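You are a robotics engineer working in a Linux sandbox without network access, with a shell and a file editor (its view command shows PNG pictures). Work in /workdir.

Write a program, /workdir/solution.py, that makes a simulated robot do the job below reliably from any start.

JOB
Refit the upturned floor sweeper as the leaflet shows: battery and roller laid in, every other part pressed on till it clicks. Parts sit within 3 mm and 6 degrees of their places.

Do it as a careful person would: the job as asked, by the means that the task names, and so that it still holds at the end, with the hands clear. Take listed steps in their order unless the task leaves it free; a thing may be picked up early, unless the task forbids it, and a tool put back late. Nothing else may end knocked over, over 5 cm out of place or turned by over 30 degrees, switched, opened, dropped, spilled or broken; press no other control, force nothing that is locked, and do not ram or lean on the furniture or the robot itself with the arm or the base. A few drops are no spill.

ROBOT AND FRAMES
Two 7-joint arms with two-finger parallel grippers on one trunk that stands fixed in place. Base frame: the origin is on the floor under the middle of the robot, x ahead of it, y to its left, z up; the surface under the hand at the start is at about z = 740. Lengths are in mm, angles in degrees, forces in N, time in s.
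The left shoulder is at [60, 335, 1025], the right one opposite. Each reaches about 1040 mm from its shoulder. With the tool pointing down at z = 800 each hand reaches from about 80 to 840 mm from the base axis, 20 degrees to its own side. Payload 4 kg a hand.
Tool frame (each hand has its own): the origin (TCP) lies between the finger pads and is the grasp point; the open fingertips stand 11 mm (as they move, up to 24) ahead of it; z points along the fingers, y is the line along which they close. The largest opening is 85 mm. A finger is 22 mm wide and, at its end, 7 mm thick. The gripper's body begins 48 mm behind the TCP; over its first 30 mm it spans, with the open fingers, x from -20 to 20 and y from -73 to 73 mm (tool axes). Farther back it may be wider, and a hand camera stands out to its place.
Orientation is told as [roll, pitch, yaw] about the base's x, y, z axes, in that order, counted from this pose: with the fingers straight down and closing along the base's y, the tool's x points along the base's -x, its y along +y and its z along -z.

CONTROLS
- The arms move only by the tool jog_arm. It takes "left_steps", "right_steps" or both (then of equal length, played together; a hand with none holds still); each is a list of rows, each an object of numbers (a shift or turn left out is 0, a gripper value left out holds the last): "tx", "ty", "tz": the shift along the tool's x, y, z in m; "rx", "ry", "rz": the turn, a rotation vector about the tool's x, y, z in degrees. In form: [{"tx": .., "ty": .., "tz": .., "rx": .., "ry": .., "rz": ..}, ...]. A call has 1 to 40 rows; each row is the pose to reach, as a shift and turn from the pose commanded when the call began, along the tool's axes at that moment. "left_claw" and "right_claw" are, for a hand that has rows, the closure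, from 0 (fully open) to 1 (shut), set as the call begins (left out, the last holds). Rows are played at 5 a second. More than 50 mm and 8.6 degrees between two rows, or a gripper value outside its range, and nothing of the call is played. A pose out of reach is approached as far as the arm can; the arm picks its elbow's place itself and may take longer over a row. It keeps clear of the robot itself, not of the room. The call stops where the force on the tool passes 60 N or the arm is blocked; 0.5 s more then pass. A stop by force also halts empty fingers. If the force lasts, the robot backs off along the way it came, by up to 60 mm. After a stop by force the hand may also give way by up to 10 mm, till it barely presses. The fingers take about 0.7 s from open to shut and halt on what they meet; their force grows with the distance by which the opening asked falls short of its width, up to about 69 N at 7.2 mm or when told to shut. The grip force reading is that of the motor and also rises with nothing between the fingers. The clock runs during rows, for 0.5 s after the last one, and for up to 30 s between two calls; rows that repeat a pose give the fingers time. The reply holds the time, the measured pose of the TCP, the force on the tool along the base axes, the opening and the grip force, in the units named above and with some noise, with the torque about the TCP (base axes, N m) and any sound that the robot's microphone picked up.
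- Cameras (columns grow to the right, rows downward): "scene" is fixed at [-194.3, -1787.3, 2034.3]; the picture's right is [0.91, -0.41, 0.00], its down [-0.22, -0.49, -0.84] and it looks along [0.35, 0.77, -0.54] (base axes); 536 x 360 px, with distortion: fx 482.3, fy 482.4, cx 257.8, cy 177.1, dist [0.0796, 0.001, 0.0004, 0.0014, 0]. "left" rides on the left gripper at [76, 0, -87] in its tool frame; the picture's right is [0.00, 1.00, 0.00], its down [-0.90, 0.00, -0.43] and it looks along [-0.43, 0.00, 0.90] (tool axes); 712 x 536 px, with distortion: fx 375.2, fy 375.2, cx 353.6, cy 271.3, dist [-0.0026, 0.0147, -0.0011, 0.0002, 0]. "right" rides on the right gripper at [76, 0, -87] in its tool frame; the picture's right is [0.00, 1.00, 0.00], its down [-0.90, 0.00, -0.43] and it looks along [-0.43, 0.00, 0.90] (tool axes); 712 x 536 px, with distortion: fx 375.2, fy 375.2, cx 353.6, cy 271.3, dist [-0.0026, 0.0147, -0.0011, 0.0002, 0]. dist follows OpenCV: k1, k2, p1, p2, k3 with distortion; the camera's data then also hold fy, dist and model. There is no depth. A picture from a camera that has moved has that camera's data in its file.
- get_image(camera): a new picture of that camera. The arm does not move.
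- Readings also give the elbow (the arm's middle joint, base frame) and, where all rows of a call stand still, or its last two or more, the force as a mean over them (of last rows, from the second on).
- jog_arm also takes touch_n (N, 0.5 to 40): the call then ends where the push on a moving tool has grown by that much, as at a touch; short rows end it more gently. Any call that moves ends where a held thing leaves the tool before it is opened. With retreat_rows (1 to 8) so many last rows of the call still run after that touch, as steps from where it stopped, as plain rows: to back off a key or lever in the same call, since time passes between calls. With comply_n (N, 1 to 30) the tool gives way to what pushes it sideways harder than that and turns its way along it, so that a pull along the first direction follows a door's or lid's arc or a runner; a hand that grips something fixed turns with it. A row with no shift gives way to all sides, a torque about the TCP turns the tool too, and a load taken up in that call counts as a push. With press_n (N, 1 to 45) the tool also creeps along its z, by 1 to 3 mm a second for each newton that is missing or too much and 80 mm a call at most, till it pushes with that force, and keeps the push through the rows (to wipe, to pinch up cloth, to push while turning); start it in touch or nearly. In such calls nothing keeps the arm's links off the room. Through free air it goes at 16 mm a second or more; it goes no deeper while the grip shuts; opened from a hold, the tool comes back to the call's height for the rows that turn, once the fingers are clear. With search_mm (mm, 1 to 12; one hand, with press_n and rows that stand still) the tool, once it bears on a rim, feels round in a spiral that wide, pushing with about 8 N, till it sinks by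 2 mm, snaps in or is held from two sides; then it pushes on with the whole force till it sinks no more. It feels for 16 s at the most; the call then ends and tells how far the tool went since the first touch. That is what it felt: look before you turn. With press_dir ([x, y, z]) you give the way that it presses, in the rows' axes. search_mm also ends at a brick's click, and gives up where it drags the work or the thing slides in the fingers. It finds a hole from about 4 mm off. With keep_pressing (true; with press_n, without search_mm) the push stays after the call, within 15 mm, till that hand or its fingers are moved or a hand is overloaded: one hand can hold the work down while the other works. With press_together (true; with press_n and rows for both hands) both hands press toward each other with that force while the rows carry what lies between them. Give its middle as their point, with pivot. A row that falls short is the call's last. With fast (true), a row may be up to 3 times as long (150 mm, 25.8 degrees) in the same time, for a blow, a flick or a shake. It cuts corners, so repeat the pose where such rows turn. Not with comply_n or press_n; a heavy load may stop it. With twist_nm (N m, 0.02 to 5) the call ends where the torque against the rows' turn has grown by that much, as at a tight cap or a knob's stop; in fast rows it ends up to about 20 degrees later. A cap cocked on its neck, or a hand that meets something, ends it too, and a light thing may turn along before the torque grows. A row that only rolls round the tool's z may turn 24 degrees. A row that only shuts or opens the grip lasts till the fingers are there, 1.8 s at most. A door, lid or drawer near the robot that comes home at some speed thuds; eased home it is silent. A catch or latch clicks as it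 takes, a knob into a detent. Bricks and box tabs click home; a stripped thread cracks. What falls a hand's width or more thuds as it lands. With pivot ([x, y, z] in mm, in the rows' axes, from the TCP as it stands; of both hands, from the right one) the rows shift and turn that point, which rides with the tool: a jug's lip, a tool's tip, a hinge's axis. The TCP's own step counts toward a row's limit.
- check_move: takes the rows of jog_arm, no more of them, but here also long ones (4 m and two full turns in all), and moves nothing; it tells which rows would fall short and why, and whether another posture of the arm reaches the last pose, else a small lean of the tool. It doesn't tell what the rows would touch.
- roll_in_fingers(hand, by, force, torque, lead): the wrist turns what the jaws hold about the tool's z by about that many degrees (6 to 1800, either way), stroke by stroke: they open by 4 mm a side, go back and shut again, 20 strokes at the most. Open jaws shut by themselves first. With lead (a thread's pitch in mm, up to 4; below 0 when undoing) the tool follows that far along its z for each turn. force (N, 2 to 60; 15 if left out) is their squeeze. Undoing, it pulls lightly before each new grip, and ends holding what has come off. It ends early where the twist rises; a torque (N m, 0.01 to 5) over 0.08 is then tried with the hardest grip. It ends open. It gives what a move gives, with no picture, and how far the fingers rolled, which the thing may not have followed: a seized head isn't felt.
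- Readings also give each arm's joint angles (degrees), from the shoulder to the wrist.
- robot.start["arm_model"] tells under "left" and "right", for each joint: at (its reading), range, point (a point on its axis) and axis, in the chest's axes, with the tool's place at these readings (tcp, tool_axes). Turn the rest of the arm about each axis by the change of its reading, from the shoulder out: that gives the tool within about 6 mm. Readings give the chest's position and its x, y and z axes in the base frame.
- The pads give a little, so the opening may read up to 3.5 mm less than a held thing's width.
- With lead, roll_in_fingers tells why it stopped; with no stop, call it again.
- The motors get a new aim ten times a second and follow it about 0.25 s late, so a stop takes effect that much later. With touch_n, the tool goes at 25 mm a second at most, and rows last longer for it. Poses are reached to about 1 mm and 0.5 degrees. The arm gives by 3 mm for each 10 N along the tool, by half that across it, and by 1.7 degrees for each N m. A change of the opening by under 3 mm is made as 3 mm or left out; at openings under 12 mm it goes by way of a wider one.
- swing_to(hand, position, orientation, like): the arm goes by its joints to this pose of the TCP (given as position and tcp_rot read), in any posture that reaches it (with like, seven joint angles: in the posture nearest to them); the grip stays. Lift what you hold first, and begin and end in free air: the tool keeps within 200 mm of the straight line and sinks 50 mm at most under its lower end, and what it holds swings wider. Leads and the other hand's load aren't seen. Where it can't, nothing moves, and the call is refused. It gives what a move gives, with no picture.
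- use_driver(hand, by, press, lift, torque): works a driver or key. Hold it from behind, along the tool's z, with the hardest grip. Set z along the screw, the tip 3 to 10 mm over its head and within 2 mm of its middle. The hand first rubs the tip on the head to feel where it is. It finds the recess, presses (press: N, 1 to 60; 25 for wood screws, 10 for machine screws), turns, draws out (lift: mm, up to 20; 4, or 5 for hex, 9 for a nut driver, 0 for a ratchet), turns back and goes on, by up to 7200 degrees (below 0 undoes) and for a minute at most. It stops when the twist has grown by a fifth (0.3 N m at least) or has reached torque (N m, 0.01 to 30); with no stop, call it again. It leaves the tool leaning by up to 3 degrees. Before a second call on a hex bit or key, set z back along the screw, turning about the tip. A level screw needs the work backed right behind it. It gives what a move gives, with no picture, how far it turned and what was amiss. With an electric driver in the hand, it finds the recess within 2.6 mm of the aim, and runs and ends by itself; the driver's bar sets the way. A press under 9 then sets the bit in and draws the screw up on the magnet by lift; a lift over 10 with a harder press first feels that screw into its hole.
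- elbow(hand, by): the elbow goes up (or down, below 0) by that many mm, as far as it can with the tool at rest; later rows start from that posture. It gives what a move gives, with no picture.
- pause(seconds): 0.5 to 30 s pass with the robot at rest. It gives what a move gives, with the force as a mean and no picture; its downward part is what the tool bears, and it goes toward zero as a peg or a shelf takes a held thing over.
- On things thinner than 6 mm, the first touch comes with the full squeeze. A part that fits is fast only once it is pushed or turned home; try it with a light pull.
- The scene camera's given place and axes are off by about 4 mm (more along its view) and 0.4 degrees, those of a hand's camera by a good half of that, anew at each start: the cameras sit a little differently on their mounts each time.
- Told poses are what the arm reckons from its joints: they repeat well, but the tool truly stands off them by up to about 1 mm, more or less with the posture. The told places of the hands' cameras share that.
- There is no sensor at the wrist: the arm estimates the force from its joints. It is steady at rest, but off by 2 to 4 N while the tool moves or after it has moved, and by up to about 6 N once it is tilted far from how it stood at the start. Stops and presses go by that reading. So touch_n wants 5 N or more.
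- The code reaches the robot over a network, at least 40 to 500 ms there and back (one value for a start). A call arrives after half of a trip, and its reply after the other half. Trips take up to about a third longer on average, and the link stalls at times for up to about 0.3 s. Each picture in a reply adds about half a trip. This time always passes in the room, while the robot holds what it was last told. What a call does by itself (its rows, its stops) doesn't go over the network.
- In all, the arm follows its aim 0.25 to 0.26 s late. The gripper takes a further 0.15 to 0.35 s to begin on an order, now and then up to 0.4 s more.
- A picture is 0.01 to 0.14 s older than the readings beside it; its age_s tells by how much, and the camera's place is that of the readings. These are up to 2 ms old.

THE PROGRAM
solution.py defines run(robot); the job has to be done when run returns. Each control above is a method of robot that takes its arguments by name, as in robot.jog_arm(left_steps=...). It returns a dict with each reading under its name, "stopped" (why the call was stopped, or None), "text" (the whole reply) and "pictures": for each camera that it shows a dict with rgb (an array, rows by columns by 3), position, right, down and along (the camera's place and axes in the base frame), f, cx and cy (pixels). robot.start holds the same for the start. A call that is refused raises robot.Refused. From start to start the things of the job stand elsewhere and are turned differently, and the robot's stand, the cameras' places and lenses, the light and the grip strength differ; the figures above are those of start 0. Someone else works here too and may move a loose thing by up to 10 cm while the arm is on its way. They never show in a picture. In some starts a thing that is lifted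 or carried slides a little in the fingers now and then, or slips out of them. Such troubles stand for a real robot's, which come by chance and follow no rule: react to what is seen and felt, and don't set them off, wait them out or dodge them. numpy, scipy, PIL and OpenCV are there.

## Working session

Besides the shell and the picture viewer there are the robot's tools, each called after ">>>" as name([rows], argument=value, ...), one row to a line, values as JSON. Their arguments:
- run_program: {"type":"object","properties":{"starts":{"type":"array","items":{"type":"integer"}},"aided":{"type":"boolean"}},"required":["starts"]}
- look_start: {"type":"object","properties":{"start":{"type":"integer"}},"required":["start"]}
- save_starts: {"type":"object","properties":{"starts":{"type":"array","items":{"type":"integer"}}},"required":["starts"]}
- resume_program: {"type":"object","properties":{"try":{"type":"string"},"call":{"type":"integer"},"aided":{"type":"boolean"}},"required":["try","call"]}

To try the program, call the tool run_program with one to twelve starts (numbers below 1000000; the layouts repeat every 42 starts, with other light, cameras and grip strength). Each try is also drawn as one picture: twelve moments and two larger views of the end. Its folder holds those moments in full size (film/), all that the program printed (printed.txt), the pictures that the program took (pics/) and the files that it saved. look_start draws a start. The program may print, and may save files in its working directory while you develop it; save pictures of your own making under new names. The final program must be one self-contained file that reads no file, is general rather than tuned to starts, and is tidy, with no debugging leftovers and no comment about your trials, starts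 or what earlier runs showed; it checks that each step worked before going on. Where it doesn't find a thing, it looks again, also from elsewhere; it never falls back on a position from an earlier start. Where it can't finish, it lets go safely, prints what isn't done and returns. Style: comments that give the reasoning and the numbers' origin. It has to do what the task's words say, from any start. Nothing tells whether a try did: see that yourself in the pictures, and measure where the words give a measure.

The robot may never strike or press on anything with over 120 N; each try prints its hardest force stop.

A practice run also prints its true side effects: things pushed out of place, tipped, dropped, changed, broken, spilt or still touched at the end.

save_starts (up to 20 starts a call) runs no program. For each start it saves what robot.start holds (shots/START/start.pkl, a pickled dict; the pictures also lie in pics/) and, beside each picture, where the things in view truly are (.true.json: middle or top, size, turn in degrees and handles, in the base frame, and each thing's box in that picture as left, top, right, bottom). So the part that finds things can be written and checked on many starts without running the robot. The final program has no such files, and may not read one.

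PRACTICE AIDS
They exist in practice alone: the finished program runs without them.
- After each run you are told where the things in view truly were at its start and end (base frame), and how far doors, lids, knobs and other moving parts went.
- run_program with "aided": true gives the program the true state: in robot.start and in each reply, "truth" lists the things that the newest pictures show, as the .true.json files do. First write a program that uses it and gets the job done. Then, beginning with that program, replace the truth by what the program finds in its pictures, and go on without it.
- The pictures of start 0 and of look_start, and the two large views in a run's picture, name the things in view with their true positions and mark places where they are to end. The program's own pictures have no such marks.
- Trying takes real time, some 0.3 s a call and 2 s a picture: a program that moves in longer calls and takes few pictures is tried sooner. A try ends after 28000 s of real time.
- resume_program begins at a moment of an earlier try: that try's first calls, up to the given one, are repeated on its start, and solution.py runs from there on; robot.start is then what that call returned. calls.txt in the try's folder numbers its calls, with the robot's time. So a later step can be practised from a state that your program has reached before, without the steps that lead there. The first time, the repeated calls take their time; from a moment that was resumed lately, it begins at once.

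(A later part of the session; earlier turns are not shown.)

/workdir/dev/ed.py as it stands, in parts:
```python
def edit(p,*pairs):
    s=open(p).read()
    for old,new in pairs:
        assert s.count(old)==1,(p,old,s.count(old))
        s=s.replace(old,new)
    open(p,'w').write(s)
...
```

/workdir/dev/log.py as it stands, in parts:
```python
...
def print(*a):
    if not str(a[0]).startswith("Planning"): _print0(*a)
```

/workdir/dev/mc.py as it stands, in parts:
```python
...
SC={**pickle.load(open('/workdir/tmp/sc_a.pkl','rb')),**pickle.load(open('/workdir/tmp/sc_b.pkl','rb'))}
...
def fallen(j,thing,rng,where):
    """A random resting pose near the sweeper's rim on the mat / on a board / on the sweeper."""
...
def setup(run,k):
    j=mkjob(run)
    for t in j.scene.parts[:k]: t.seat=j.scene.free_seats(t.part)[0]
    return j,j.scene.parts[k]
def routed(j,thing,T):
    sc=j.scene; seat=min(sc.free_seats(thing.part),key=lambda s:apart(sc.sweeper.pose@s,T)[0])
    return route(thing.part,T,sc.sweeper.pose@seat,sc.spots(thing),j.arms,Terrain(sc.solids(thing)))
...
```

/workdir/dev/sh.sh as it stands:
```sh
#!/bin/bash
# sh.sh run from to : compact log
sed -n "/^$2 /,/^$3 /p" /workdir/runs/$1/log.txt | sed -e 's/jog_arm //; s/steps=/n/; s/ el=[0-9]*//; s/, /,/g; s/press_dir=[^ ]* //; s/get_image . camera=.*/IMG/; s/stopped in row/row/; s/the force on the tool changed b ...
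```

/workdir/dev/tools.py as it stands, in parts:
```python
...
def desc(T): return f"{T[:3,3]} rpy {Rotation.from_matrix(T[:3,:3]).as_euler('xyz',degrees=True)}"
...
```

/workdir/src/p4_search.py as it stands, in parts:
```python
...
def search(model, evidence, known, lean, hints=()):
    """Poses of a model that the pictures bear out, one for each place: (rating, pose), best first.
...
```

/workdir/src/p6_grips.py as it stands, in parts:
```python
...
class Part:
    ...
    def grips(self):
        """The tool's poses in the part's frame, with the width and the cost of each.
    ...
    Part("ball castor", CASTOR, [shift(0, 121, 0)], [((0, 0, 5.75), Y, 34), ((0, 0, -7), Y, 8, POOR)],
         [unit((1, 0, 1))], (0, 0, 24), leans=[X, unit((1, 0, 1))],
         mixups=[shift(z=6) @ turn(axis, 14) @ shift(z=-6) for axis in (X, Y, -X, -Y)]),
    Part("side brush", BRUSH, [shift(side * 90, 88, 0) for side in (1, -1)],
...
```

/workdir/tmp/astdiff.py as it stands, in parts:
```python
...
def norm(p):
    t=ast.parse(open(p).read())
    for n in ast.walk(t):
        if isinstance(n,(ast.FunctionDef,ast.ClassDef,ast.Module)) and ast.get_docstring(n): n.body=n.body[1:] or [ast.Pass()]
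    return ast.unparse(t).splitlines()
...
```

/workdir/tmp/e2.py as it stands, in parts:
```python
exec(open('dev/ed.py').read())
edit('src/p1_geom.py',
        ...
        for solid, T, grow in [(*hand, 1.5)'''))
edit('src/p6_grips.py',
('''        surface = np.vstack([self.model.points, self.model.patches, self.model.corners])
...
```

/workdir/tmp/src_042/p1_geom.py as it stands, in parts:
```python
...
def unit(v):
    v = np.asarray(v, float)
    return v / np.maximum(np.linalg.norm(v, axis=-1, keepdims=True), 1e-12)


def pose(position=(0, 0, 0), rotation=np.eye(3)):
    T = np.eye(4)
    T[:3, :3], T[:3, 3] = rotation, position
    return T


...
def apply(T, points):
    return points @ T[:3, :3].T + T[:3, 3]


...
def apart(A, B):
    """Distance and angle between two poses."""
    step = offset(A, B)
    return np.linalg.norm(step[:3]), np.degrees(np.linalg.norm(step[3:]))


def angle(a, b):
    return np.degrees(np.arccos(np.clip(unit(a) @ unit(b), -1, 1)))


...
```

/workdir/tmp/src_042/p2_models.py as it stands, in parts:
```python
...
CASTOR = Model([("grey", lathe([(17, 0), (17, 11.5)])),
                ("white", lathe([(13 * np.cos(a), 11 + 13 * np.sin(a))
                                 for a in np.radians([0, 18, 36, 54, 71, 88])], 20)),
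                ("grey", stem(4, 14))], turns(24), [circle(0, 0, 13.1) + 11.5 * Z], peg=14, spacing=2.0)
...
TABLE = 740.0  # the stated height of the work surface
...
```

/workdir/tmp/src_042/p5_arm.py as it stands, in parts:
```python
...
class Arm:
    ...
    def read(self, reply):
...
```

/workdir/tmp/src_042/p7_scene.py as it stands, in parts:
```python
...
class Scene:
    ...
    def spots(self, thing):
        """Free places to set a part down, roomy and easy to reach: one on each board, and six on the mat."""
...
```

```bash
cd /workdir && dev/sh.sh 046_start163 130 200 200
```

```text
130 l n30 p=[378.9,478.4,1080.3] r=[-0.1,0.0,90.0] F=[0.7,1.0,-1.4] w=85.1 j=[-35,6,-11,94,1,80,114]
# refit roller guard 0.75 <[527.4,-32.7,812.2] [0.2,0.1,-88.4]> [1.8,0.1]
# state roller guard [0.4,1.8,0.1,0.0] False
131 r n6 p=[552.2,-87.5,873.4] r=[-0.2,-0.2,-90.0] F=[-2.1,-0.5,0.6] w=85.1 j=[20,42,-12,78,9,61,57]
132 IMG
# sweeper 0.79 <[540.7,-32.7,810.6] [0.3,0.1,-88.2]> [0.7,0.4]
133 r n6 claw=1.00 p=[551.3,-87.7,852.7] r=[0.0,0.2,-90.0] F=[-1.5,-0.2,0.7] w=0.0 j=[19,43,-12,80,9,57,57]
134 r n6 touch_n=8 p=[551.8,-88.1,844.9] r=[0.0,0.1,-90.0] F=[-2.9,-0.8,1.2] w=0.0 j=[19,44,-12,81,10,56,57] STOP row 6 (right hand): TOUCH
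135 r n8 press_n=45 p=[551.8,-88.0,843.3] r=[0.4,0.1,-89.9] F=[-17.6,-8.2,44.9] w=0.0 j=[20,44,-12,81,10,56,57] {'heard': 'snap'}
136 r n5 press_n=4 p=[552.0,-87.9,843.8] r=[0.0,-0.1,-89.9] F=[-3.7,-0.2,4.1] w=0.0 j=[20,44,-12,81,10,56,57]
137 r n3 p=[551.4,-87.9,877.8] r=[0.0,0.0,-90.0] F=[-1.8,-1.2,-1.9] w=0.0 j=[19,42,-12,79,9,61,57]
138 r n5 claw=0.00 p=[551.4,-87.4,897.6] r=[0.0,-0.1,-90.0] F=[-1.8,-0.7,0.9] w=85.1 j=[19,40,-12,77,9,64,57]
139 IMG
# sweeper 0.80 <[540.9,-32.4,810.3] [0.2,-0.1,-88.3]> [0.4,0.2]
# refit roller guard 0.80 <[527.0,-32.9,810.3] [0.2,-0.1,-88.3]> [0.1,0.0]
# state roller guard [0.1,0.0,0.0,0.0] True
# state drive unit [298.4,3.3,89.7,20.0] False
# route drive unit left 61.00 <[382.2,325.0,793.4] [-0.3,-30.2,121.2]> <[784.4,407.8,783.0] [90.0,0.0,-120.0]>
140 r n19 p=[381.0,-480.7,1080.0] r=[0.0,0.0,-90.0] F=[-2.6,0.1,0.0] w=85.1 j=[-28,6,-3,94,0,80,115]
141 l n13 p=[392.0,310.4,838.3] r=[-0.2,-30.3,121.3] F=[-2.6,-2.2,-1.1] w=85.1 j=[13,38,-11,106,27,65,18]
142 IMG
# refit drive unit 0.77 <[350.9,317.9,778.5] [130.1,-89.5,81.0]> [1.4,0.8]
143 l n5 claw=0.05 p=[389.0,313.3,819.8] r=[0.8,-29.9,120.8] F=[-1.5,-1.2,-1.8] w=81.3 j=[12,40,-11,108,27,62,18]
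144 l n8 touch_n=10 p=[381.6,326.6,793.6] r=[0.1,-29.6,121.1] F=[-2.2,-1.9,0.9] w=81.3 j=[12,42,-9,111,30,56,16]
145 l n1 claw=1.00 p=[381.8,326.4,794.0] r=[0.0,-29.6,121.2] F=[-1.9,-1.9,0.9] w=60.4 j=[12,42,-9,111,30,56,16]
146 l n28 p=[749.8,412.7,800.8] r=[-2.0,60.0,-121.6] F=[-2.5,-0.4,-6.5] w=60.4 j=[38,73,46,77,30,33,-109]
147 l n6 touch_n=8 p=[749.7,412.9,790.8] r=[-1.1,60.5,-120.7] F=[-2.3,0.4,-0.8] w=60.4 j=[38,75,47,77,30,32,-110]
# down [0.8,-3.1,-3.0]
148 l n1 claw=0.18 p=[749.7,412.9,790.8] r=[-1.0,60.5,-120.6] F=[-2.1,-0.6,-4.4] w=69.5 j=[38,75,47,77,30,32,-110]
149 l n3 p=[734.7,385.6,805.2] r=[-1.1,60.0,-120.7] F=[-1.5,-0.2,-3.4] w=69.5 j=[42,72,47,79,29,34,-110]
150 l n5 claw=0.00 p=[735.0,385.8,824.9] r=[-1.1,60.0,-120.7] F=[-1.3,-0.6,-2.8] w=85.1 j=[42,70,47,80,29,35,-108]
# state drive unit [409.1,7.0,89.5,31.4] False
# route drive unit left 20.00 <[726.5,443.4,794.0] [1.0,-59.5,-30.6]> <[537.7,80.5,775.0] [0.0,0.0,-88.3]>
151 l n40 p=[700.0,458.9,827.6] r=[1.6,-59.4,-30.7] F=[3.3,2.4,-2.9] w=85.1 j=[-63,71,-54,98,-67,8,-37]
152 l n1 p=[699.7,458.1,826.2] r=[1.5,-59.4,-31.1] F=[4.8,3.5,0.0] w=85.1 j=[-62,70,-52,98,-66,10,-38]
153 IMG
# refit drive unit 0.65 <[784.6,410.5,782.1] [89.0,-0.2,-120.3]> [1.1,1.0]
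154 l n5 claw=0.53 p=[706.1,456.5,810.3] r=[-0.9,-58.6,-29.5] F=[2.4,2.2,-3.3] w=39.5 j=[-60,70,-48,95,-66,13,-40]
155 l n7 touch_n=10 p=[727.8,443.0,794.3] r=[-0.1,-59.1,-30.2] F=[3.9,3.3,-2.0] w=39.5 j=[-58,74,-51,93,-66,10,-37]
156 l n1 claw=1.00 p=[728.4,443.8,794.1] r=[-0.1,-59.1,-30.2] F=[5.5,2.6,-3.7] w=17.9 j=[-58,74,-50,92,-66,10,-38]
157 l n40 p=[528.7,78.0,895.4] r=[-0.5,29.6,-178.1] F=[1.6,1.0,-2.0] w=17.9 j=[51,28,17,110,30,22,-66]
158 r n26 p=[563.8,-99.8,980.3] r=[-55.0,-0.1,170.3] F=[-4.2,-3.5,4.5] w=85.1 j=[-10,34,-11,100,-62,57,33]
159 IMG
160 IMG
# sweeper 0.72 <[542.0,-31.8,810.2] [-0.2,-0.2,-88.4]> [1.2,0.2]
# sweeper 0.83 <[540.9,-32.2,809.8] [0.1,-0.1,-88.4]> [1.2,0.1]
# held 0.38 0.43 [-0.9,0.3,-5.2,-0.7,-6.7,0.2]
# error [2.1,2.9,-19.8,0.2,-6.9,-0.0]
161 l n6 p=[523.3,81.2,873.4] r=[-0.3,36.6,-178.1] F=[0.4,2.2,-2.3] w=17.9 j=[69,34,38,119,38,7,-81]
162 IMG
163 IMG
# sweeper 0.75 <[541.9,-32.1,810.8] [-0.2,-0.1,-88.3]> [0.8,0.2]
# sweeper 0.82 <[541.0,-32.3,809.8] [0.1,-0.1,-88.4]> [1.0,0.1]
# held 0.47 0.47 [0.4,0.4,2.0,-0.5,2.0,-0.4]
# error [-1.4,-0.0,2.3,0.8,2.3,0.1]
164 l n2 p=[524.1,79.9,877.7] r=[-1.3,34.5,-178.6] F=[1.8,2.4,-5.2] w=17.9 j=[64,32,31,116,37,13,-78]
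165 IMG
166 IMG
# sweeper 0.75 <[542.0,-32.0,810.3] [-0.2,-0.1,-88.3]> [0.3,0.3]
# sweeper 0.82 <[541.0,-32.3,809.8] [0.1,-0.0,-88.4]> [1.1,0.1]
# held 0.44 0.44 [-0.5,-0.1,-1.6,-0.0,-1.9,0.2]
# error [1.3,0.4,-2.1,-0.1,-1.7,0.1]
167 l n2 p=[523.4,80.3,874.4] r=[-1.5,35.9,-178.7] F=[1.7,0.6,-4.6] w=17.9 j=[68,34,35,117,38,10,-80]
# miss [0.9,-0.6,0.0]
168 l n2 p=[524.3,79.9,873.7] r=[-1.5,35.9,-178.7] F=[0.7,2.7,-3.3] w=17.9 j=[68,34,35,117,38,10,-80]
# miss [-0.0,-0.2,0.0]
169 l n14 touch_n=8 p=[524.8,79.7,869.8] r=[-1.1,36.5,-178.4] F=[1.1,2.6,-0.8] w=17.9 j=[69,35,37,118,38,8,-81] STOP row 5 (left hand): TOUCH
# down [-1.4,0.2,-34.0]
170 l n1 p=[524.3,80.1,872.8] r=[-1.3,36.3,-178.5] F=[1.7,3.6,-3.1] w=17.9 j=[69,34,36,118,38,9,-80]
171 l n1 p=[524.7,80.4,874.1] r=[-1.2,36.3,-178.5] F=[0.5,2.8,-2.6] w=17.9 j=[68,34,36,118,38,9,-80]
172 IMG
173 IMG
# sweeper 0.74 <[541.9,-32.2,810.5] [-0.2,-0.1,-88.3]> [0.6,0.2]
# sweeper 0.84 <[541.0,-32.3,809.8] [0.1,-0.1,-88.4]> [1.0,0.1]
# held 0.46 0.47 [0.2,0.3,1.5,-0.1,1.4,-0.3]
# error [-2.0,0.1,2.1,0.2,1.5,-0.1]
174 l n2 p=[524.4,80.6,876.5] r=[-1.6,34.6,-178.6] F=[2.3,1.3,-3.7] w=17.9 j=[64,32,31,116,37,13,-78]
# miss [0.2,-1.0,0.0]
175 l n2 p=[523.7,79.6,877.2] r=[-1.6,34.6,-178.6] F=[0.9,2.5,-5.4] w=17.9 j=[64,32,31,116,37,13,-78]
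# miss [0.9,0.0,-0.0]
176 l n2 p=[524.7,79.1,876.3] r=[-1.6,34.6,-178.6] F=[1.0,3.0,-3.4] w=17.9 j=[64,32,31,116,37,13,-78]
# miss [-0.1,0.5,0.0]
177 l n14 touch_n=8 p=[524.6,79.1,870.9] r=[-1.2,35.4,-178.4] F=[0.7,2.1,-2.8] w=17.9 j=[67,34,34,117,38,10,-79] STOP row 5 (left hand): TOUCH
# down [-1.1,0.8,-33.4]
178 l n8 press_n=10 search_mm=4 p=[521.1,70.6,870.5] r=[-0.9,34.6,-178.2] F=[2.8,0.1,1.8] w=17.9 j=[66,34,32,116,35,12,-78] {'the left tool went since the first touch': [-3.5,-8.5,-0.5]} | the left to
179 l n5 press_n=4 p=[521.0,71.7,870.6] r=[-1.0,34.6,-178.3] F=[3.1,1.4,2.2] w=17.9 j=[66,34,32,116,35,12,-78]
# searched [3.4,8.4,-32.9]
180 l n2 p=[520.2,72.5,873.0] r=[-1.6,34.4,-178.6] F=[0.8,2.2,-3.7] w=17.9 j=[66,33,32,116,35,13,-77]
181 l n1 p=[520.6,72.3,877.3] r=[-1.5,34.4,-178.5] F=[1.5,1.7,-3.7] w=17.9 j=[66,32,31,115,35,14,-76]
182 IMG
183 IMG
# sweeper 0.75 <[540.6,-35.5,810.3] [-0.2,-0.1,-87.7]> [3.6,0.7]
# sweeper 0.82 <[540.0,-35.7,809.8] [0.1,-0.1,-87.7]> [0.7,0.1]
# held 0.45 0.45 [0.2,0.3,0.0,-0.4,0.7,-0.0]
# error [1.5,4.7,-0.6,0.3,0.3,0.7]
184 l n2 p=[522.6,77.2,876.0] r=[-2.0,34.1,-178.0] F=[2.4,2.6,-3.3] w=17.9 j=[65,33,31,115,35,15,-76]
185 IMG
186 IMG
# sweeper 0.75 <[540.8,-35.4,810.8] [-0.3,-0.2,-87.7]> [0.8,0.4]
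# sweeper 0.82 <[540.0,-35.6,809.9] [0.0,-0.0,-87.7]> [0.9,0.1]
# held 0.43 0.44 [0.6,0.4,1.3,-0.1,2.1,-0.5]
# error [-1.5,-0.1,1.3,0.2,2.3,-0.5]
187 l n2 p=[523.9,76.2,878.6] r=[-2.0,32.0,-178.4] F=[1.0,2.1,-2.8] w=17.9 j=[60,31,25,113,33,18,-72]
188 IMG
189 IMG
# sweeper 0.77 <[540.9,-35.3,810.5] [-0.3,-0.2,-87.7]> [0.5,0.4]
# sweeper 0.82 <[540.0,-35.7,809.8] [0.0,-0.0,-87.8]> [1.0,0.1]
# held 0.43 0.45 [0.7,-0.1,2.3,0.0,2.5,0.2]
# error [-2.2,0.6,0.8,-0.1,2.7,0.1]
190 l n2 p=[524.7,77.1,880.0] r=[-2.3,29.2,-178.6] F=[3.1,1.9,-2.6] w=17.9 j=[54,30,19,110,30,22,-67]
191 IMG
192 IMG
# sweeper 0.78 <[540.8,-35.4,810.6] [-0.4,-0.3,-87.7]> [0.7,0.5]
# sweeper 0.83 <[540.0,-35.7,809.8] [0.1,-0.1,-87.8]> [0.9,0.1]
# held 0.37 0.42 [0.6,0.8,-4.2,-1.5,-6.5,-0.6]
# TROUBLE the drive unit does not sit in the fingers as thought
193 r n26 p=[381.7,-481.4,1081.1] r=[0.0,0.1,-90.2] F=[-0.8,-0.7,0.7] w=85.1 j=[-29,6,-4,93,0,80,115]
194 l n16 p=[784.6,318.6,817.5] r=[-2.1,29.8,-120.5] F=[-1.0,0.1,-2.6] w=17.9 j=[21,66,25,48,7,61,-75]
195 l n7 touch_n=8 p=[784.9,317.9,805.5] r=[-1.8,30.3,-120.4] F=[-1.3,-0.9,1.4] w=17.9 j=[22,67,25,48,7,59,-76]
# down [-0.0,-2.2,-3.4]
196 l n1 claw=0.68 p=[784.9,317.8,805.4] r=[-1.8,30.4,-120.4] F=[-0.7,-0.3,-2.7] w=27.4 j=[22,67,25,49,8,59,-76]
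197 l n3 p=[776.8,301.8,832.4] r=[-2.0,29.5,-120.5] F=[-1.7,-1.9,-1.6] w=27.4 j=[23,64,25,48,7,62,-76]
198 l n5 claw=0.00 p=[776.5,302.0,852.7] r=[-2.0,29.6,-120.6] F=[0.3,-2.0,-2.5] w=84.7 j=[23,63,25,48,7,64,-75]
199 l n27 p=[733.5,302.9,940.5] r=[-10.1,-8.3,78.3] F=[1.4,-0.6,-0.5] w=84.7 j=[-3,49,-20,55,24,68,86]
200 l n8 p=[723.8,303.1,960.3] r=[-7.3,-8.0,40.6] F=[1.9,0.0,-1.1] w=84.7 j=[-10,48,-31,55,25,71,124]
```

```bash
cd /workdir && cat > tmp/castor_stats.py <<'EOF'
import re,glob,numpy as np
from scipy.spatial.transform import Rotation as R
def poses(l): return [(np.array(eval(a)),np.array(eval(b))) for a,b in re.findall(r'<(\[[^\]]*\]) (\[[^\]]*\])>',l)]
def tilt(r): return np.degrees(np.arccos(R.from_euler('xyz',r,degrees=True).as_matrix()[2,2]))
for f in sorted(glob.glob('runs/*/log.txt')):
    if int(f[5:8])<25: continue
    L=[l for l in open(f) if l.startswith('#') and 'castor' in l]
    state=None
    for i,l in enumerate(L):
        if l.startswith('# state'): state=eval(re.search(r'\[.*\]',l).group())
        if l.startswith('# route') and state and state[2]>100:
            p=poses(l)
            if len(p)<2: continue
            g=p[1]
            if g[0][2]>800: continue
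            # was it executed?
            nxt=L[i+1:i+8]
            if len(nxt)<3 or 'TROUBLE' in nxt[1] and 'tip over' not in nxt[1]: continue
            out=None
            for k,m in enumerate(nxt[1:]):
                if m.startswith('# found') and poses(m): out=poses(m)[0]; break
                if m.startswith('# refit') and float(m.split()[4])>0.45: out=poses(m)[0]; break
            if out is None: print(f,'?'); continue
            print(f[5:18],'from %3.0f'%state[2],'hand',p[0][1][:2],'goal',g[0],'tilt %3.0f'%tilt(g[1]),'-> tilt %3.0f'%tilt(out[1]),'moved %3.0f'%np.linalg.norm((out[0]-g[0])[:2]))
EOF
python tmp/castor_stats.py
```

```text
025_start105/ from 136 hand [ -0.4 -31.1] goal [639.2 456.1 752. ] tilt  45 -> tilt  42 moved   3
025_start107/ from 136 hand [-4.2 45.7] goal [578.  561.5 752. ] tilt  45 -> tilt  47 moved   1
025_start108/ from 136 hand [-0.8 45.8] goal [537.2 501.1 752. ] tilt  45 -> tilt  45 moved   6
025_start109/ from 136 hand [-8.  45.8] goal [699.2 453.1 752. ] tilt  45 -> tilt  50 moved   1
025_start99/l from 136 hand [ 38. -35.] goal [639.2 513.1 752. ] tilt  45 -> tilt  47 moved   5
026_start102/ from 136 hand [ 4.6 45.9] goal [678.2 411.1 752. ] tilt  45 -> tilt  36 moved   2
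029_start102/ from 136 hand [ 9.3 45.7] goal [678.2 411.1 752. ] tilt  45 -> tilt  38 moved   2
029_start112/ from 136 hand [ -0.6 -31.2] goal [648.2 459.1 752. ] tilt  45 -> tilt  38 moved   1
029_start128/ from 136 hand [ 2.3 46.1] goal [653.  462.5 752. ] tilt  45 -> tilt  45 moved  13
029_start129/ from 136 hand [  3.1 -31.4] goal [591.2 468.1 752. ] tilt  45 -> tilt  46 moved   3
031_start139/ from 138 hand [-11.5 -33.6] goal [495.2 468.1 752. ] tilt  45 -> tilt  36 moved   2
031_start141/ from 138 hand [ 38.9 -37.2] goal [639.2 513.1 752. ] tilt  45 -> tilt  39 moved   5
031_start144/ from 136 hand [ -0.9 -30.8] goal [675.2 414.1 752. ] tilt  45 -> tilt  48 moved   3
032_start147/ from 136 hand [ -0.9 -30.7] goal [639.2 450.1 752. ] tilt  45 -> tilt  39 moved   2
032_start149/ from 135 hand [-4.9 45.4] goal [575.  558.5 752. ] tilt  45 -> tilt  47 moved   3
032_start150/ from 136 hand [-8.3 46. ] goal [537.2 501.1 752. ] tilt  45 -> tilt  38 moved   1
032_start151/ from 136 hand [-3.3 45.8] goal [699.2 453.1 752. ] tilt  45 -> tilt  46 moved   3
032_start154/ from 136 hand [-2.9 45.9] goal [647.  462.5 752. ] tilt  45 -> tilt  46 moved   2
033_start169/ from 135 hand [ 6.  44.8] goal [666.2 516.1 752. ] tilt  45 -> tilt 136 moved 129
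033_start169/ from 136 hand [ 3.3 46.3] goal [666.2 516.1 752. ] tilt  45 -> tilt  48 moved   6
033_start170/ from 136 hand [-1.6 45.9] goal [650.  459.5 752. ] tilt  45 -> tilt  91 moved  93
033_start171/ from 136 hand [-6.5 45.8] goal [591.2 465.1 752. ] tilt  45 -> tilt  90 moved  84
033_start172/ from 136 hand [36.1 -2.8] goal [ 638.5 -481.3  757. ] tilt  90 -> tilt  93 moved   2
034_start181/ from 138 hand [ -4.3 -18. ] goal [491.5 457.7 757. ] tilt  90 -> tilt  92 moved   1
034_start183/ from 138 hand [ 1.3 -3.5] goal [641. 505. 757.] tilt  90 -> tilt  91 moved   3
035_start186/ from 136 hand [ 4.2 46. ] goal [675.2 411.1 752. ] tilt  45 -> tilt 136 moved 128
035_start186/ from 136 hand [-8.1 16.2] goal [677. 403. 757.] tilt  90 -> tilt  92 moved   1
035_start188/ from 136 hand [ 0.3 -1.5] goal [620. 505. 757.] tilt  90 -> tilt  92 moved   4
035_start189/ from 136 hand [ 4.2 30.6] goal [636.3 447.5 757. ] tilt  90 -> tilt  91 moved  33
035_start190/ from 136 hand [ 17.2 -32.2] goal [583.9 616.8 752. ] tilt  45 -> tilt  43 moved   1
035_start191/ from 136 hand [ 5. 46.] goal [575.  561.5 752. ] tilt  45 -> tilt 136 moved  94
035_start191/ from 136 hand [ 11.7 -46.2] goal [575.  554.5 752. ] tilt  45 -> tilt  52 moved   0
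035_start192/ from 137 hand [ 3.7 46.6] goal [516.2 501.1 752. ] tilt  45 -> tilt 136 moved  98
035_start192/ from 136 hand [-2.2 46.1] goal [516.2 501.1 752. ] tilt  45 -> tilt  34 moved   3
035_start193/ from 136 hand [-10.   45.9] goal [696.2 456.1 752. ] tilt  45 -> tilt 136 moved 103
035_start193/ from 136 hand [ -6.8 -46.5] goal [698.  449.5 752. ] tilt  45 -> tilt  44 moved   1
036_start194/ from 136 hand [-4.4 46.3] goal [572.  570.5 752. ] tilt  45 -> tilt 136 moved 342
036_start194/ from 136 hand [30.4 -9.9] goal [572. 562. 757.] tilt  90 -> tilt  92 moved   2
036_start195/ from 136 hand [ 0.8 46.3] goal [653.  465.5 752. ] tilt  45 -> tilt 136 moved 310
036_start195/ from 136 hand [-12.2  12. ] goal [650.5 466.3 757. ] tilt  90 -> tilt  90 moved   2
036_start196/ from 136 hand [ -1.1 -30.8] goal [645.2 465.1 752. ] tilt  45 -> tilt 136 moved 120
036_start196/ from 136 hand [ -2.3 -30.6] goal [645.2 465.1 752. ] tilt  45 -> tilt 136 moved  75
036_start196/ from 136 hand [-5.3 16. ] goal [647. 457. 757.] tilt  90 -> tilt  92 moved   2
036_start197/ from 136 hand [-2.1 16.4] goal [550.5 451.7 757. ] tilt  90 -> tilt  93 moved   3
036_start198/ from 137 hand [-21.2   7.6] goal [701.5 502.3 757. ] tilt  90 -> tilt  44 moved 338
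036_start199/ from 136 hand [ 4.  16.6] goal [665. 430. 757.] tilt  90 -> tilt 136 moved 173
036_start199/ from 136 hand [ 5.3 46. ] goal [665.  438.5 752. ] tilt  45 -> tilt  41 moved   3
036_start210/ from 137 hand [ 18.  -32.5] goal [648.2 414.1 752. ] tilt  45 -> tilt  92 moved 377
036_start211/ from 135 hand [ 5.7 45.2] goal [539.  519.5 752. ] tilt  45 -> tilt 136 moved  97
036_start211/ from 136 hand [ 18.1 -17.8] goal [539. 511. 757.] tilt  90 -> tilt 136 moved  46
036_start211/ from 136 hand [ -1.4 -31. ] goal [537.2 519.1 752. ] tilt  45 -> tilt  33 moved   3
036_start212/ from 136 hand [ 7.2 45.6] goal [650.  459.5 752. ] tilt  45 -> tilt 135 moved 166
036_start212/ from 135 hand [ 4.5 15.4] goal [650. 451. 757.] tilt  90 -> tilt 136 moved  52
036_start212/ from 137 hand [-4. -2.] goal [650. 451. 757.] tilt  90 -> tilt  92 moved   3
036_start213/ from 135 hand [-6.3 45.3] goal [591.2 465.1 752. ] tilt  45 -> tilt  90 moved  95
038_start214/ from 138 hand [-15.9  24.6] goal [ 479.2 -477.8  759.6] tilt 107 -> tilt 135 moved 140
038_start214/ from 135 hand [ -4.9 -44.8] goal [ 584.  -470.5  752. ] tilt  45 -> tilt  43 moved   2
038_start216/ from 137 hand [-10.9  -3.2] goal [ 539. -448.  757.] tilt  90 -> tilt 135 moved  60
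038_start216/ from 136 hand [-13.1 -31. ] goal [ 537.2 -456.1  752. ] tilt  45 -> tilt  43 moved   1
038_start217/ from 137 hand [14.9 -4.2] goal [638. 466. 757.] tilt  90 -> tilt  90 moved 141
038_start218/ from 180 hand [ 0. 45.] goal [647.5 601.3 757. ] tilt  90 -> tilt  91 moved   3
038_start219/ from 136 hand [ -6.5 -16.4] goal [539. 520. 757.] tilt  90 -> tilt 136 moved 164
038_start219/ from 136 hand [11.1 46. ] goal [537.2 528.1 752. ] tilt  45 -> tilt  39 moved   0
038_start220/ from 136 hand [-5.2 45.8] goal [746.  444.5 752. ] tilt  45 -> tilt 136 moved 372
038_start220/ from 136 hand [ 0.1 61.2] goal [746.  441.5 752. ] tilt  45 -> tilt  47 moved   0
038_start221/ from 136 hand [-5.3 46.3] goal [ 495.2 -540.1  752. ] tilt  45 -> tilt  42 moved   1
039_start223/ from 138 hand [  1.3 -17.6] goal [494.5 460.7 769. ] tilt  90 -> tilt  91 moved   3
039_start225/ from 138 hand [ 4.7 -2.7] goal [641. 505. 769.] tilt  90 -> tilt 136 moved  51
039_start225/ from 136 hand [ -5.2 -45.8] goal [641.  506.5 764. ] tilt  45 -> tilt 137 moved  62
039_start225/ from 136 hand [-12.5  46.5] goal [639.2 513.1 764. ] tilt  45 -> tilt  31 moved   2
039_start228/ from 136 hand [ 2.3 46.1] goal [680.  407.5 764. ] tilt  45 -> tilt  44 moved   2
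039_start231/ from 136 hand [-4. 16.] goal [641. 448. 769.] tilt  90 -> tilt 136 moved  55
039_start231/ from 136 hand [ 7.6 45.9] goal [641.  456.5 764. ] tilt  45 -> tilt  71 moved   4
039_start233/ from 136 hand [-2.2 45.7] goal [578.  558.5 764. ] tilt  45 -> tilt  49 moved   3
040_start234/ from 136 hand [-8.  45.7] goal [525.2 501.1 764. ] tilt  45 -> tilt  88 moved  99
040_start234/ from 138 hand [23.2 20.8] goal [529.5 493.7 769. ] tilt  90 -> tilt  90 moved   2
040_start235/ from 136 hand [-7.5 45.6] goal [698.  452.5 764. ] tilt  45 -> tilt   0 moved 116
040_start236/ from 136 hand [  2.8 -46.4] goal [575.  563.5 764. ] tilt  45 -> tilt 135 moved 372
040_start236/ from 135 hand [-3.3 -0.3] goal [577.5 562.7 769. ] tilt  90 -> tilt 136 moved  53
040_start236/ from 136 hand [  4.7 -31.3] goal [575.  563.5 764. ] tilt  45 -> tilt 137 moved  54
040_start236/ from 136 hand [ -6.  -46.2] goal [575.  563.5 764. ] tilt  45 -> tilt 136 moved  64
040_start236/ from 136 hand [ 2.3 46. ] goal [575.  570.5 764. ] tilt  45 -> tilt  54 moved   8
040_start237/ from 135 hand [38.5 44.9] goal [641.  468.5 764. ] tilt  45 -> tilt 136 moved 346
040_start237/ from 136 hand [34.9 -1.4] goal [641. 460. 769.] tilt  90 -> tilt 137 moved  45
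040_start237/ from 137 hand [  2.4 -17.2] goal [641. 460. 769.] tilt  90 -> tilt 136 moved  57
040_start237/ from 136 hand [ 6.8 46. ] goal [641.  468.5 764. ] tilt  45 -> tilt  69 moved   7
040_start238/ from 135 hand [-1.7 45.4] goal [647.  465.5 764. ] tilt  45 -> tilt 136 moved  96
040_start238/ from 136 hand [  0.7 -46. ] goal [647.  458.5 764. ] tilt  45 -> tilt  89 moved  54
040_start239/ from 136 hand [ 2.  46.1] goal [546.2 462.1 764. ] tilt  45 -> tilt 136 moved 394
040_start239/ from 136 hand [ 2.  16.3] goal [550.5 454.7 769. ] tilt  90 -> tilt 137 moved  52
040_start239/ from 136 hand [ -0.6 -31.4] goal [546.2 462.1 764. ] tilt  45 -> tilt 136 moved  65
040_start239/ from 136 hand [  1.6 -46.2] goal [548.  455.5 764. ] tilt  45 -> tilt 137 moved  58
040_start239/ from 137 hand [ 0.4 16.7] goal [550.5 454.7 769. ] tilt  90 -> tilt 136 moved  55
040_start239/ from 136 hand [ 2.9 45.7] goal [546.2 462.1 764. ] tilt  45 -> tilt  71 moved   5
040_start240/ from 136 hand [ 2.2 46.2] goal [705.2 498.1 764. ] tilt  45 -> tilt  60 moved   5
040_start241/ from 136 hand [-3.1  1.6] goal [ 628.5 -523.7  769. ] tilt  90 -> tilt 137 moved  55
040_start241/ from 137 hand [-1.  46.6] goal [ 624.2 -531.1  764. ] tilt  45 -> tilt 135 moved  59
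040_start241/ from 135 hand [-10.3  45. ] goal [ 626.  -524.5  764. ] tilt  45 -> tilt  43 moved   4
046_start117/ from 136 hand [ 3.6 31.4] goal [682.5 496.7 769. ] tilt  90 -> tilt 136 moved  53
046_start117/ from 136 hand [ 3.8 45.7] goal [576.2 504.1 764. ] tilt  45 -> tilt  32 moved   1
046_start119/ from 136 hand [ -1.1 -30.6] goal [599.  557.5 764. ] tilt  45 -> tilt 136 moved  62
046_start119/ from 136 hand [ -3.4 -31.5] goal [599.  557.5 764. ] tilt  45 -> tilt 136 moved  64
046_start119/ from 136 hand [-4.9 45.7] goal [597.2 564.1 764. ] tilt  45 -> tilt  35 moved   1
046_start120/ from 136 hand [-4.1 46. ] goal [683.  455.5 764. ] tilt  45 -> tilt  46 moved   5
```

```bash
cd /workdir && grep -n "CASTOR" -A8 src/p2_models.py | head -40
```

```text
49:CASTOR = Model([("grey", lathe([(17, 0), (17, 11.5)])),
50-                ("white", lathe([(13 * np.cos(a), 11 + 13 * np.sin(a))
51-                                 for a in np.radians([0, 18, 36, 54, 71, 88])], 20)),
52-                ("grey", stem(4, 14))], turns(24), [circle(0, 0, 13.1) + 11.5 * Z], peg=14, spacing=2.0)
53-BRUSH = Model([("teal", lathe([(12.7, 0), (12.7, 12)])), ("grey", stem(4, 10))] + tuft(0) + tuft(1) + tuft(2),
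54-              turns(3), peg=10, spacing=2.0)
55-
56-# The sweeper's frame lies in the middle of its upturned floor, with y toward the castor.
57-SWEEPER_RADIUS, SWEEPER_HEIGHT = 150.0, 70.0
```

```bash
cd /workdir && cat dev/mc.py; ls dev tmp/*.pkl | head -80
```

```text
exec(open('/workdir/dev/tools.py').read())
SC={**pickle.load(open('/workdir/tmp/sc_a.pkl','rb')),**pickle.load(open('/workdir/tmp/sc_b.pkl','rb'))}
def mkjob(run):
    r=FakeRobot(); r.start=pickle.load(open(f'/workdir/runs/{run}/start.pkl','rb')); j=Job(r)
    for t,T in zip(j.scene.things,SC[run][0]): t.pose=T
    j.scene.mat=SC[run][1]; j.scene.mat[0][:,2]=TABLE; return j
def com(m): 
    v=np.array([h.volume for h in m.hulls]); c=np.array([h.points[h.vertices].mean(0) for h in m.hulls]); return v@c/v.sum()
def stable(m,rng):
    c=m.corners-com(m); up=unit(rng.normal(size=3))
    for s in np.repeat([.15,.05,.015,.004,.001],25):
        ups=unit(up+s*rng.normal(size=(60,3))); ups=np.vstack([up,ups]); up=ups[(-(c@ups.T).min(0)).argmin()]
    return up
def fallen(j,thing,rng,where):
    """A random resting pose near the sweeper's rim on the mat / on a board / on the sweeper."""
    m=thing.model; ter=Terrain(j.scene.solids(thing)); S=j.scene.sweeper.pose[:3,3]; pts=np.vstack([m.corners,m.patches,m.points])
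    side=np.sign(thing.pose[1,3]-S[1])
    while True:
        up=stable(m,rng)
        if np.ptp(m.corners@up)<100: break
    for _ in range(3000):
        b=np.radians(side*rng.uniform(35,150)); r={'mat':rng.uniform(150,230),'board':rng.uniform(190,300),'top':rng.uniform(0,140)}[where]
        T=shift(S[0]+r*np.cos(b),S[1]+r*np.sin(b))@turn(Z,rng.uniform(0,360))@swing(up,Z)@shift(*-com(m))
        P=apply(T,pts); g={'mat':TABLE,'board':TABLE+18,'top':TABLE+70}[where]; T=shift(z=g-P[:,2].min())@T; P=apply(T,pts)
        h=ter.under(P)
        if (P[:,2]-h).min()>-0.3 and abs(h[P[:,2]<g+.6]-g).max()<0.6 and apply(T,com(m))[0]>S[0]-175: return T
def setup(run,k):
    j=mkjob(run)
    for t in j.scene.parts[:k]: t.seat=j.scene.free_seats(t.part)[0]
    return j,j.scene.parts[k]
def routed(j,thing,T):
    sc=j.scene; seat=min(sc.free_seats(thing.part),key=lambda s:apart(sc.sweeper.pose@s,T)[0])
    return route(thing.part,T,sc.sweeper.pose@seat,sc.spots(thing),j.arms,Terrain(sc.solids(thing)))
def drawscene(j,thing,T,extra=(),half=190,k=1.0):
    thing.pose=T; ter=Terrain(j.scene.solids()); c=(apply(T,thing.model.middle)[:2]-ter.CORNER).astype(int)
    im=np.dstack([((ter.height-TABLE)*2.2+(ter.height>TABLE)*60).clip(0,255).astype(np.uint8)]*3)
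    p=(j.scene.mat[0][:,:2]-ter.CORNER).astype(int); im[p[:,0],p[:,1],1]=160
    for q,col in extra:
        q=(np.atleast_2d(q)[:,:2]-ter.CORNER).astype(int); im[q[:,0],q[:,1]]=col
    im=np.pad(im,((half,half),(half,half),(0,0)))[c[0]:c[0]+2*half,c[1]:c[1]+2*half][::-1,::-1]
    return cv2.resize(im,None,fx=k,fy=k,interpolation=cv2.INTER_AREA)
if __name__=='__main__' and len(sys.argv)>2:
    rng=np.random.default_rng(int(sys.argv[1])); out=[]; t0=time.time()
    while time.time()-t0<float(sys.argv[2]):
        run=list(SC)[rng.integers(len(SC))]; k=rng.integers(9); where=['mat','mat','board','top'][rng.integers(4)]
        j,thing=setup(run,k); T=fallen(j,thing,rng,where)
        if T is None: continue
        thing.pose=T; out.append((run,k,where,T,routed(j,thing,T) is not None))
    pickle.dump(out,open(f'/workdir/tmp/mc{sys.argv[1]}.pkl','wb'))
tmp/T37.pkl
tmp/col.pkl
tmp/err1.pkl
tmp/mc1.pkl
tmp/mc2.pkl
tmp/ref.pkl
tmp/sc_033_start168.pkl
tmp/sc_033_start173.pkl
tmp/sc_033_start174.pkl
tmp/sc_035_start189.pkl
tmp/sc_036_start211.pkl
tmp/sc_038_start217.pkl
tmp/sc_040_start238.pkl
tmp/sc_045_start74.pkl
tmp/sc_045_start80.pkl
tmp/sc_37.pkl
tmp/sc_a.pkl
tmp/sc_b.pkl
tmp/state_019_start46.pkl
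tmp/state_019_start56.pkl
tmp/state_026_start102.pkl

dev:
build.sh
cam0.py
dsum.py
ed.py
kin0.py
lib0.py
log.py
mc.py
mkscenes.py
mkx.py
mont.py
moved.py
mv0.py
odd.sh
peek.py
sh.sh
side.py
sum.py
t1.py
t10.py
t11.py
t12.py
t13.py
t14.py
t15.py
t16.py
t17.py
t18.py
t19.py
t2.py
t20.py
t21.py
t22.py
t23.py
t24.py
t25.py
t26.py
t27.py
t28.py
t29.py
t3.py
t30.py
t31.py
t32.py
t33.py
t34.py
t35.py
t36.py
t37.py
t38.py
t39.py
t4.py
t40.py
t41.py
t42.py
t43.py
t44.py
```

```bash
cd /workdir && python - <<'EOF'
exec(open('dev/ed.py').read())
edit('src/p6_grips.py',("""         [unit((1, 0, 1))], (0, 0, 24), leans=[X, unit((1, 0, 1))],
""","""         [unit((1, 0, 1)), unit((1, 0, -1))], (0, 0, 24),  # it rests on its rim, and on its stem or its ball
"""))
EOF
dev/build.sh && cat > tmp/castor_mc.py <<'EOF'
import sys; A=sys.argv[1:]; sys.argv=sys.argv[:1]
exec(open('/workdir/dev/mc.py').read())
import collections
rng=np.random.default_rng(5); res=collections.Counter(); t0=time.time(); n=0
while time.time()-t0<400:
    run=list(SC)[rng.integers(len(SC))]; where=['own','mat','board','top'][rng.integers(4)]
    j,thing=setup(run,6)
    if where=='own': T=thing.pose
    else: T=fallen(j,thing,rng,where)
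    if T is None: continue
    seq=[round(angle(T[:3,2],Z))]; T0=T
    for leg_no in range(5):
        thing.pose=T; t1=time.time(); leg=routed(j,thing,T); dt=time.time()-t1
        if leg is None: seq.append('none'); break
        T=leg[3]
        if apart(T,j.scene.sweeper.pose@thing.part.seats[0])[0]<5: seq.append('seat'); break
        low=apply(T,CASTOR.corners)[:,2].min()
        seq.append(f'{round(angle(T[:3,2],Z))}@{low-TABLE:.0f}')
        if round(low-TABLE) in (12,30): break
    seq[0]=int(round(seq[0]/45)*45)
    res[where,tuple(seq)]+=1
for k in sorted(res,key=str): print(k,res[k])
EOF
OMP_NUM_THREADS=1 python tmp/castor_mc.py
```

```text
2136 solution.py
('board', (135, '45@0', 'seat')) 1
('board', (45, 'seat')) 1
('mat', (135, '135@-0', '45@0', 'seat')) 4
('mat', (135, '45@0', 'seat')) 1
('mat', (45, 'seat')) 1
('own', (0, 'seat')) 3
('own', (45, 'seat')) 3
('top', (135, '45@0', 'seat')) 9
('top', (45, 'seat')) 1
```

```bash
cd /workdir && cat > tmp/castor_t.py <<'EOF'
import sys; A=sys.argv[1:]; sys.argv=sys.argv[:1]
exec(open('/workdir/dev/mc.py').read())
rng=np.random.default_rng(6)
for run in list(SC)[:5]:
    j,thing=setup(run,6); t0=time.time(); T=fallen(j,thing,rng,'mat'); t1=time.time()
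    if T is None: continue
    thing.pose=T; leg=routed(j,thing,T); print(run,round(t1-t0,1),round(time.time()-t1,1),round(angle(T[:3,2],Z)),leg and desc(leg[3]),len(thing.part.grips[0]),len(j.scene.spots(thing)))
EOF
OMP_NUM_THREADS=1 python tmp/castor_t.py
```

```text
032_start153 0.0 22.8 135 [729.77 408.06 760.62] rpy [-180.  -45. -120.] 1548 8
032_start146 0.0 0.2 44 None 1548 8
032_start149 0.0 21.7 135 [576.77 551.94 760.62] rpy [180. -45. 120.] 1548 8
032_start154 0.0 0.2 44 [690.19 -21.75 810.  ] rpy [  0.     0.   -87.82] 1548 8
031_start133 0.0 0.2 44 None 1548 8
```

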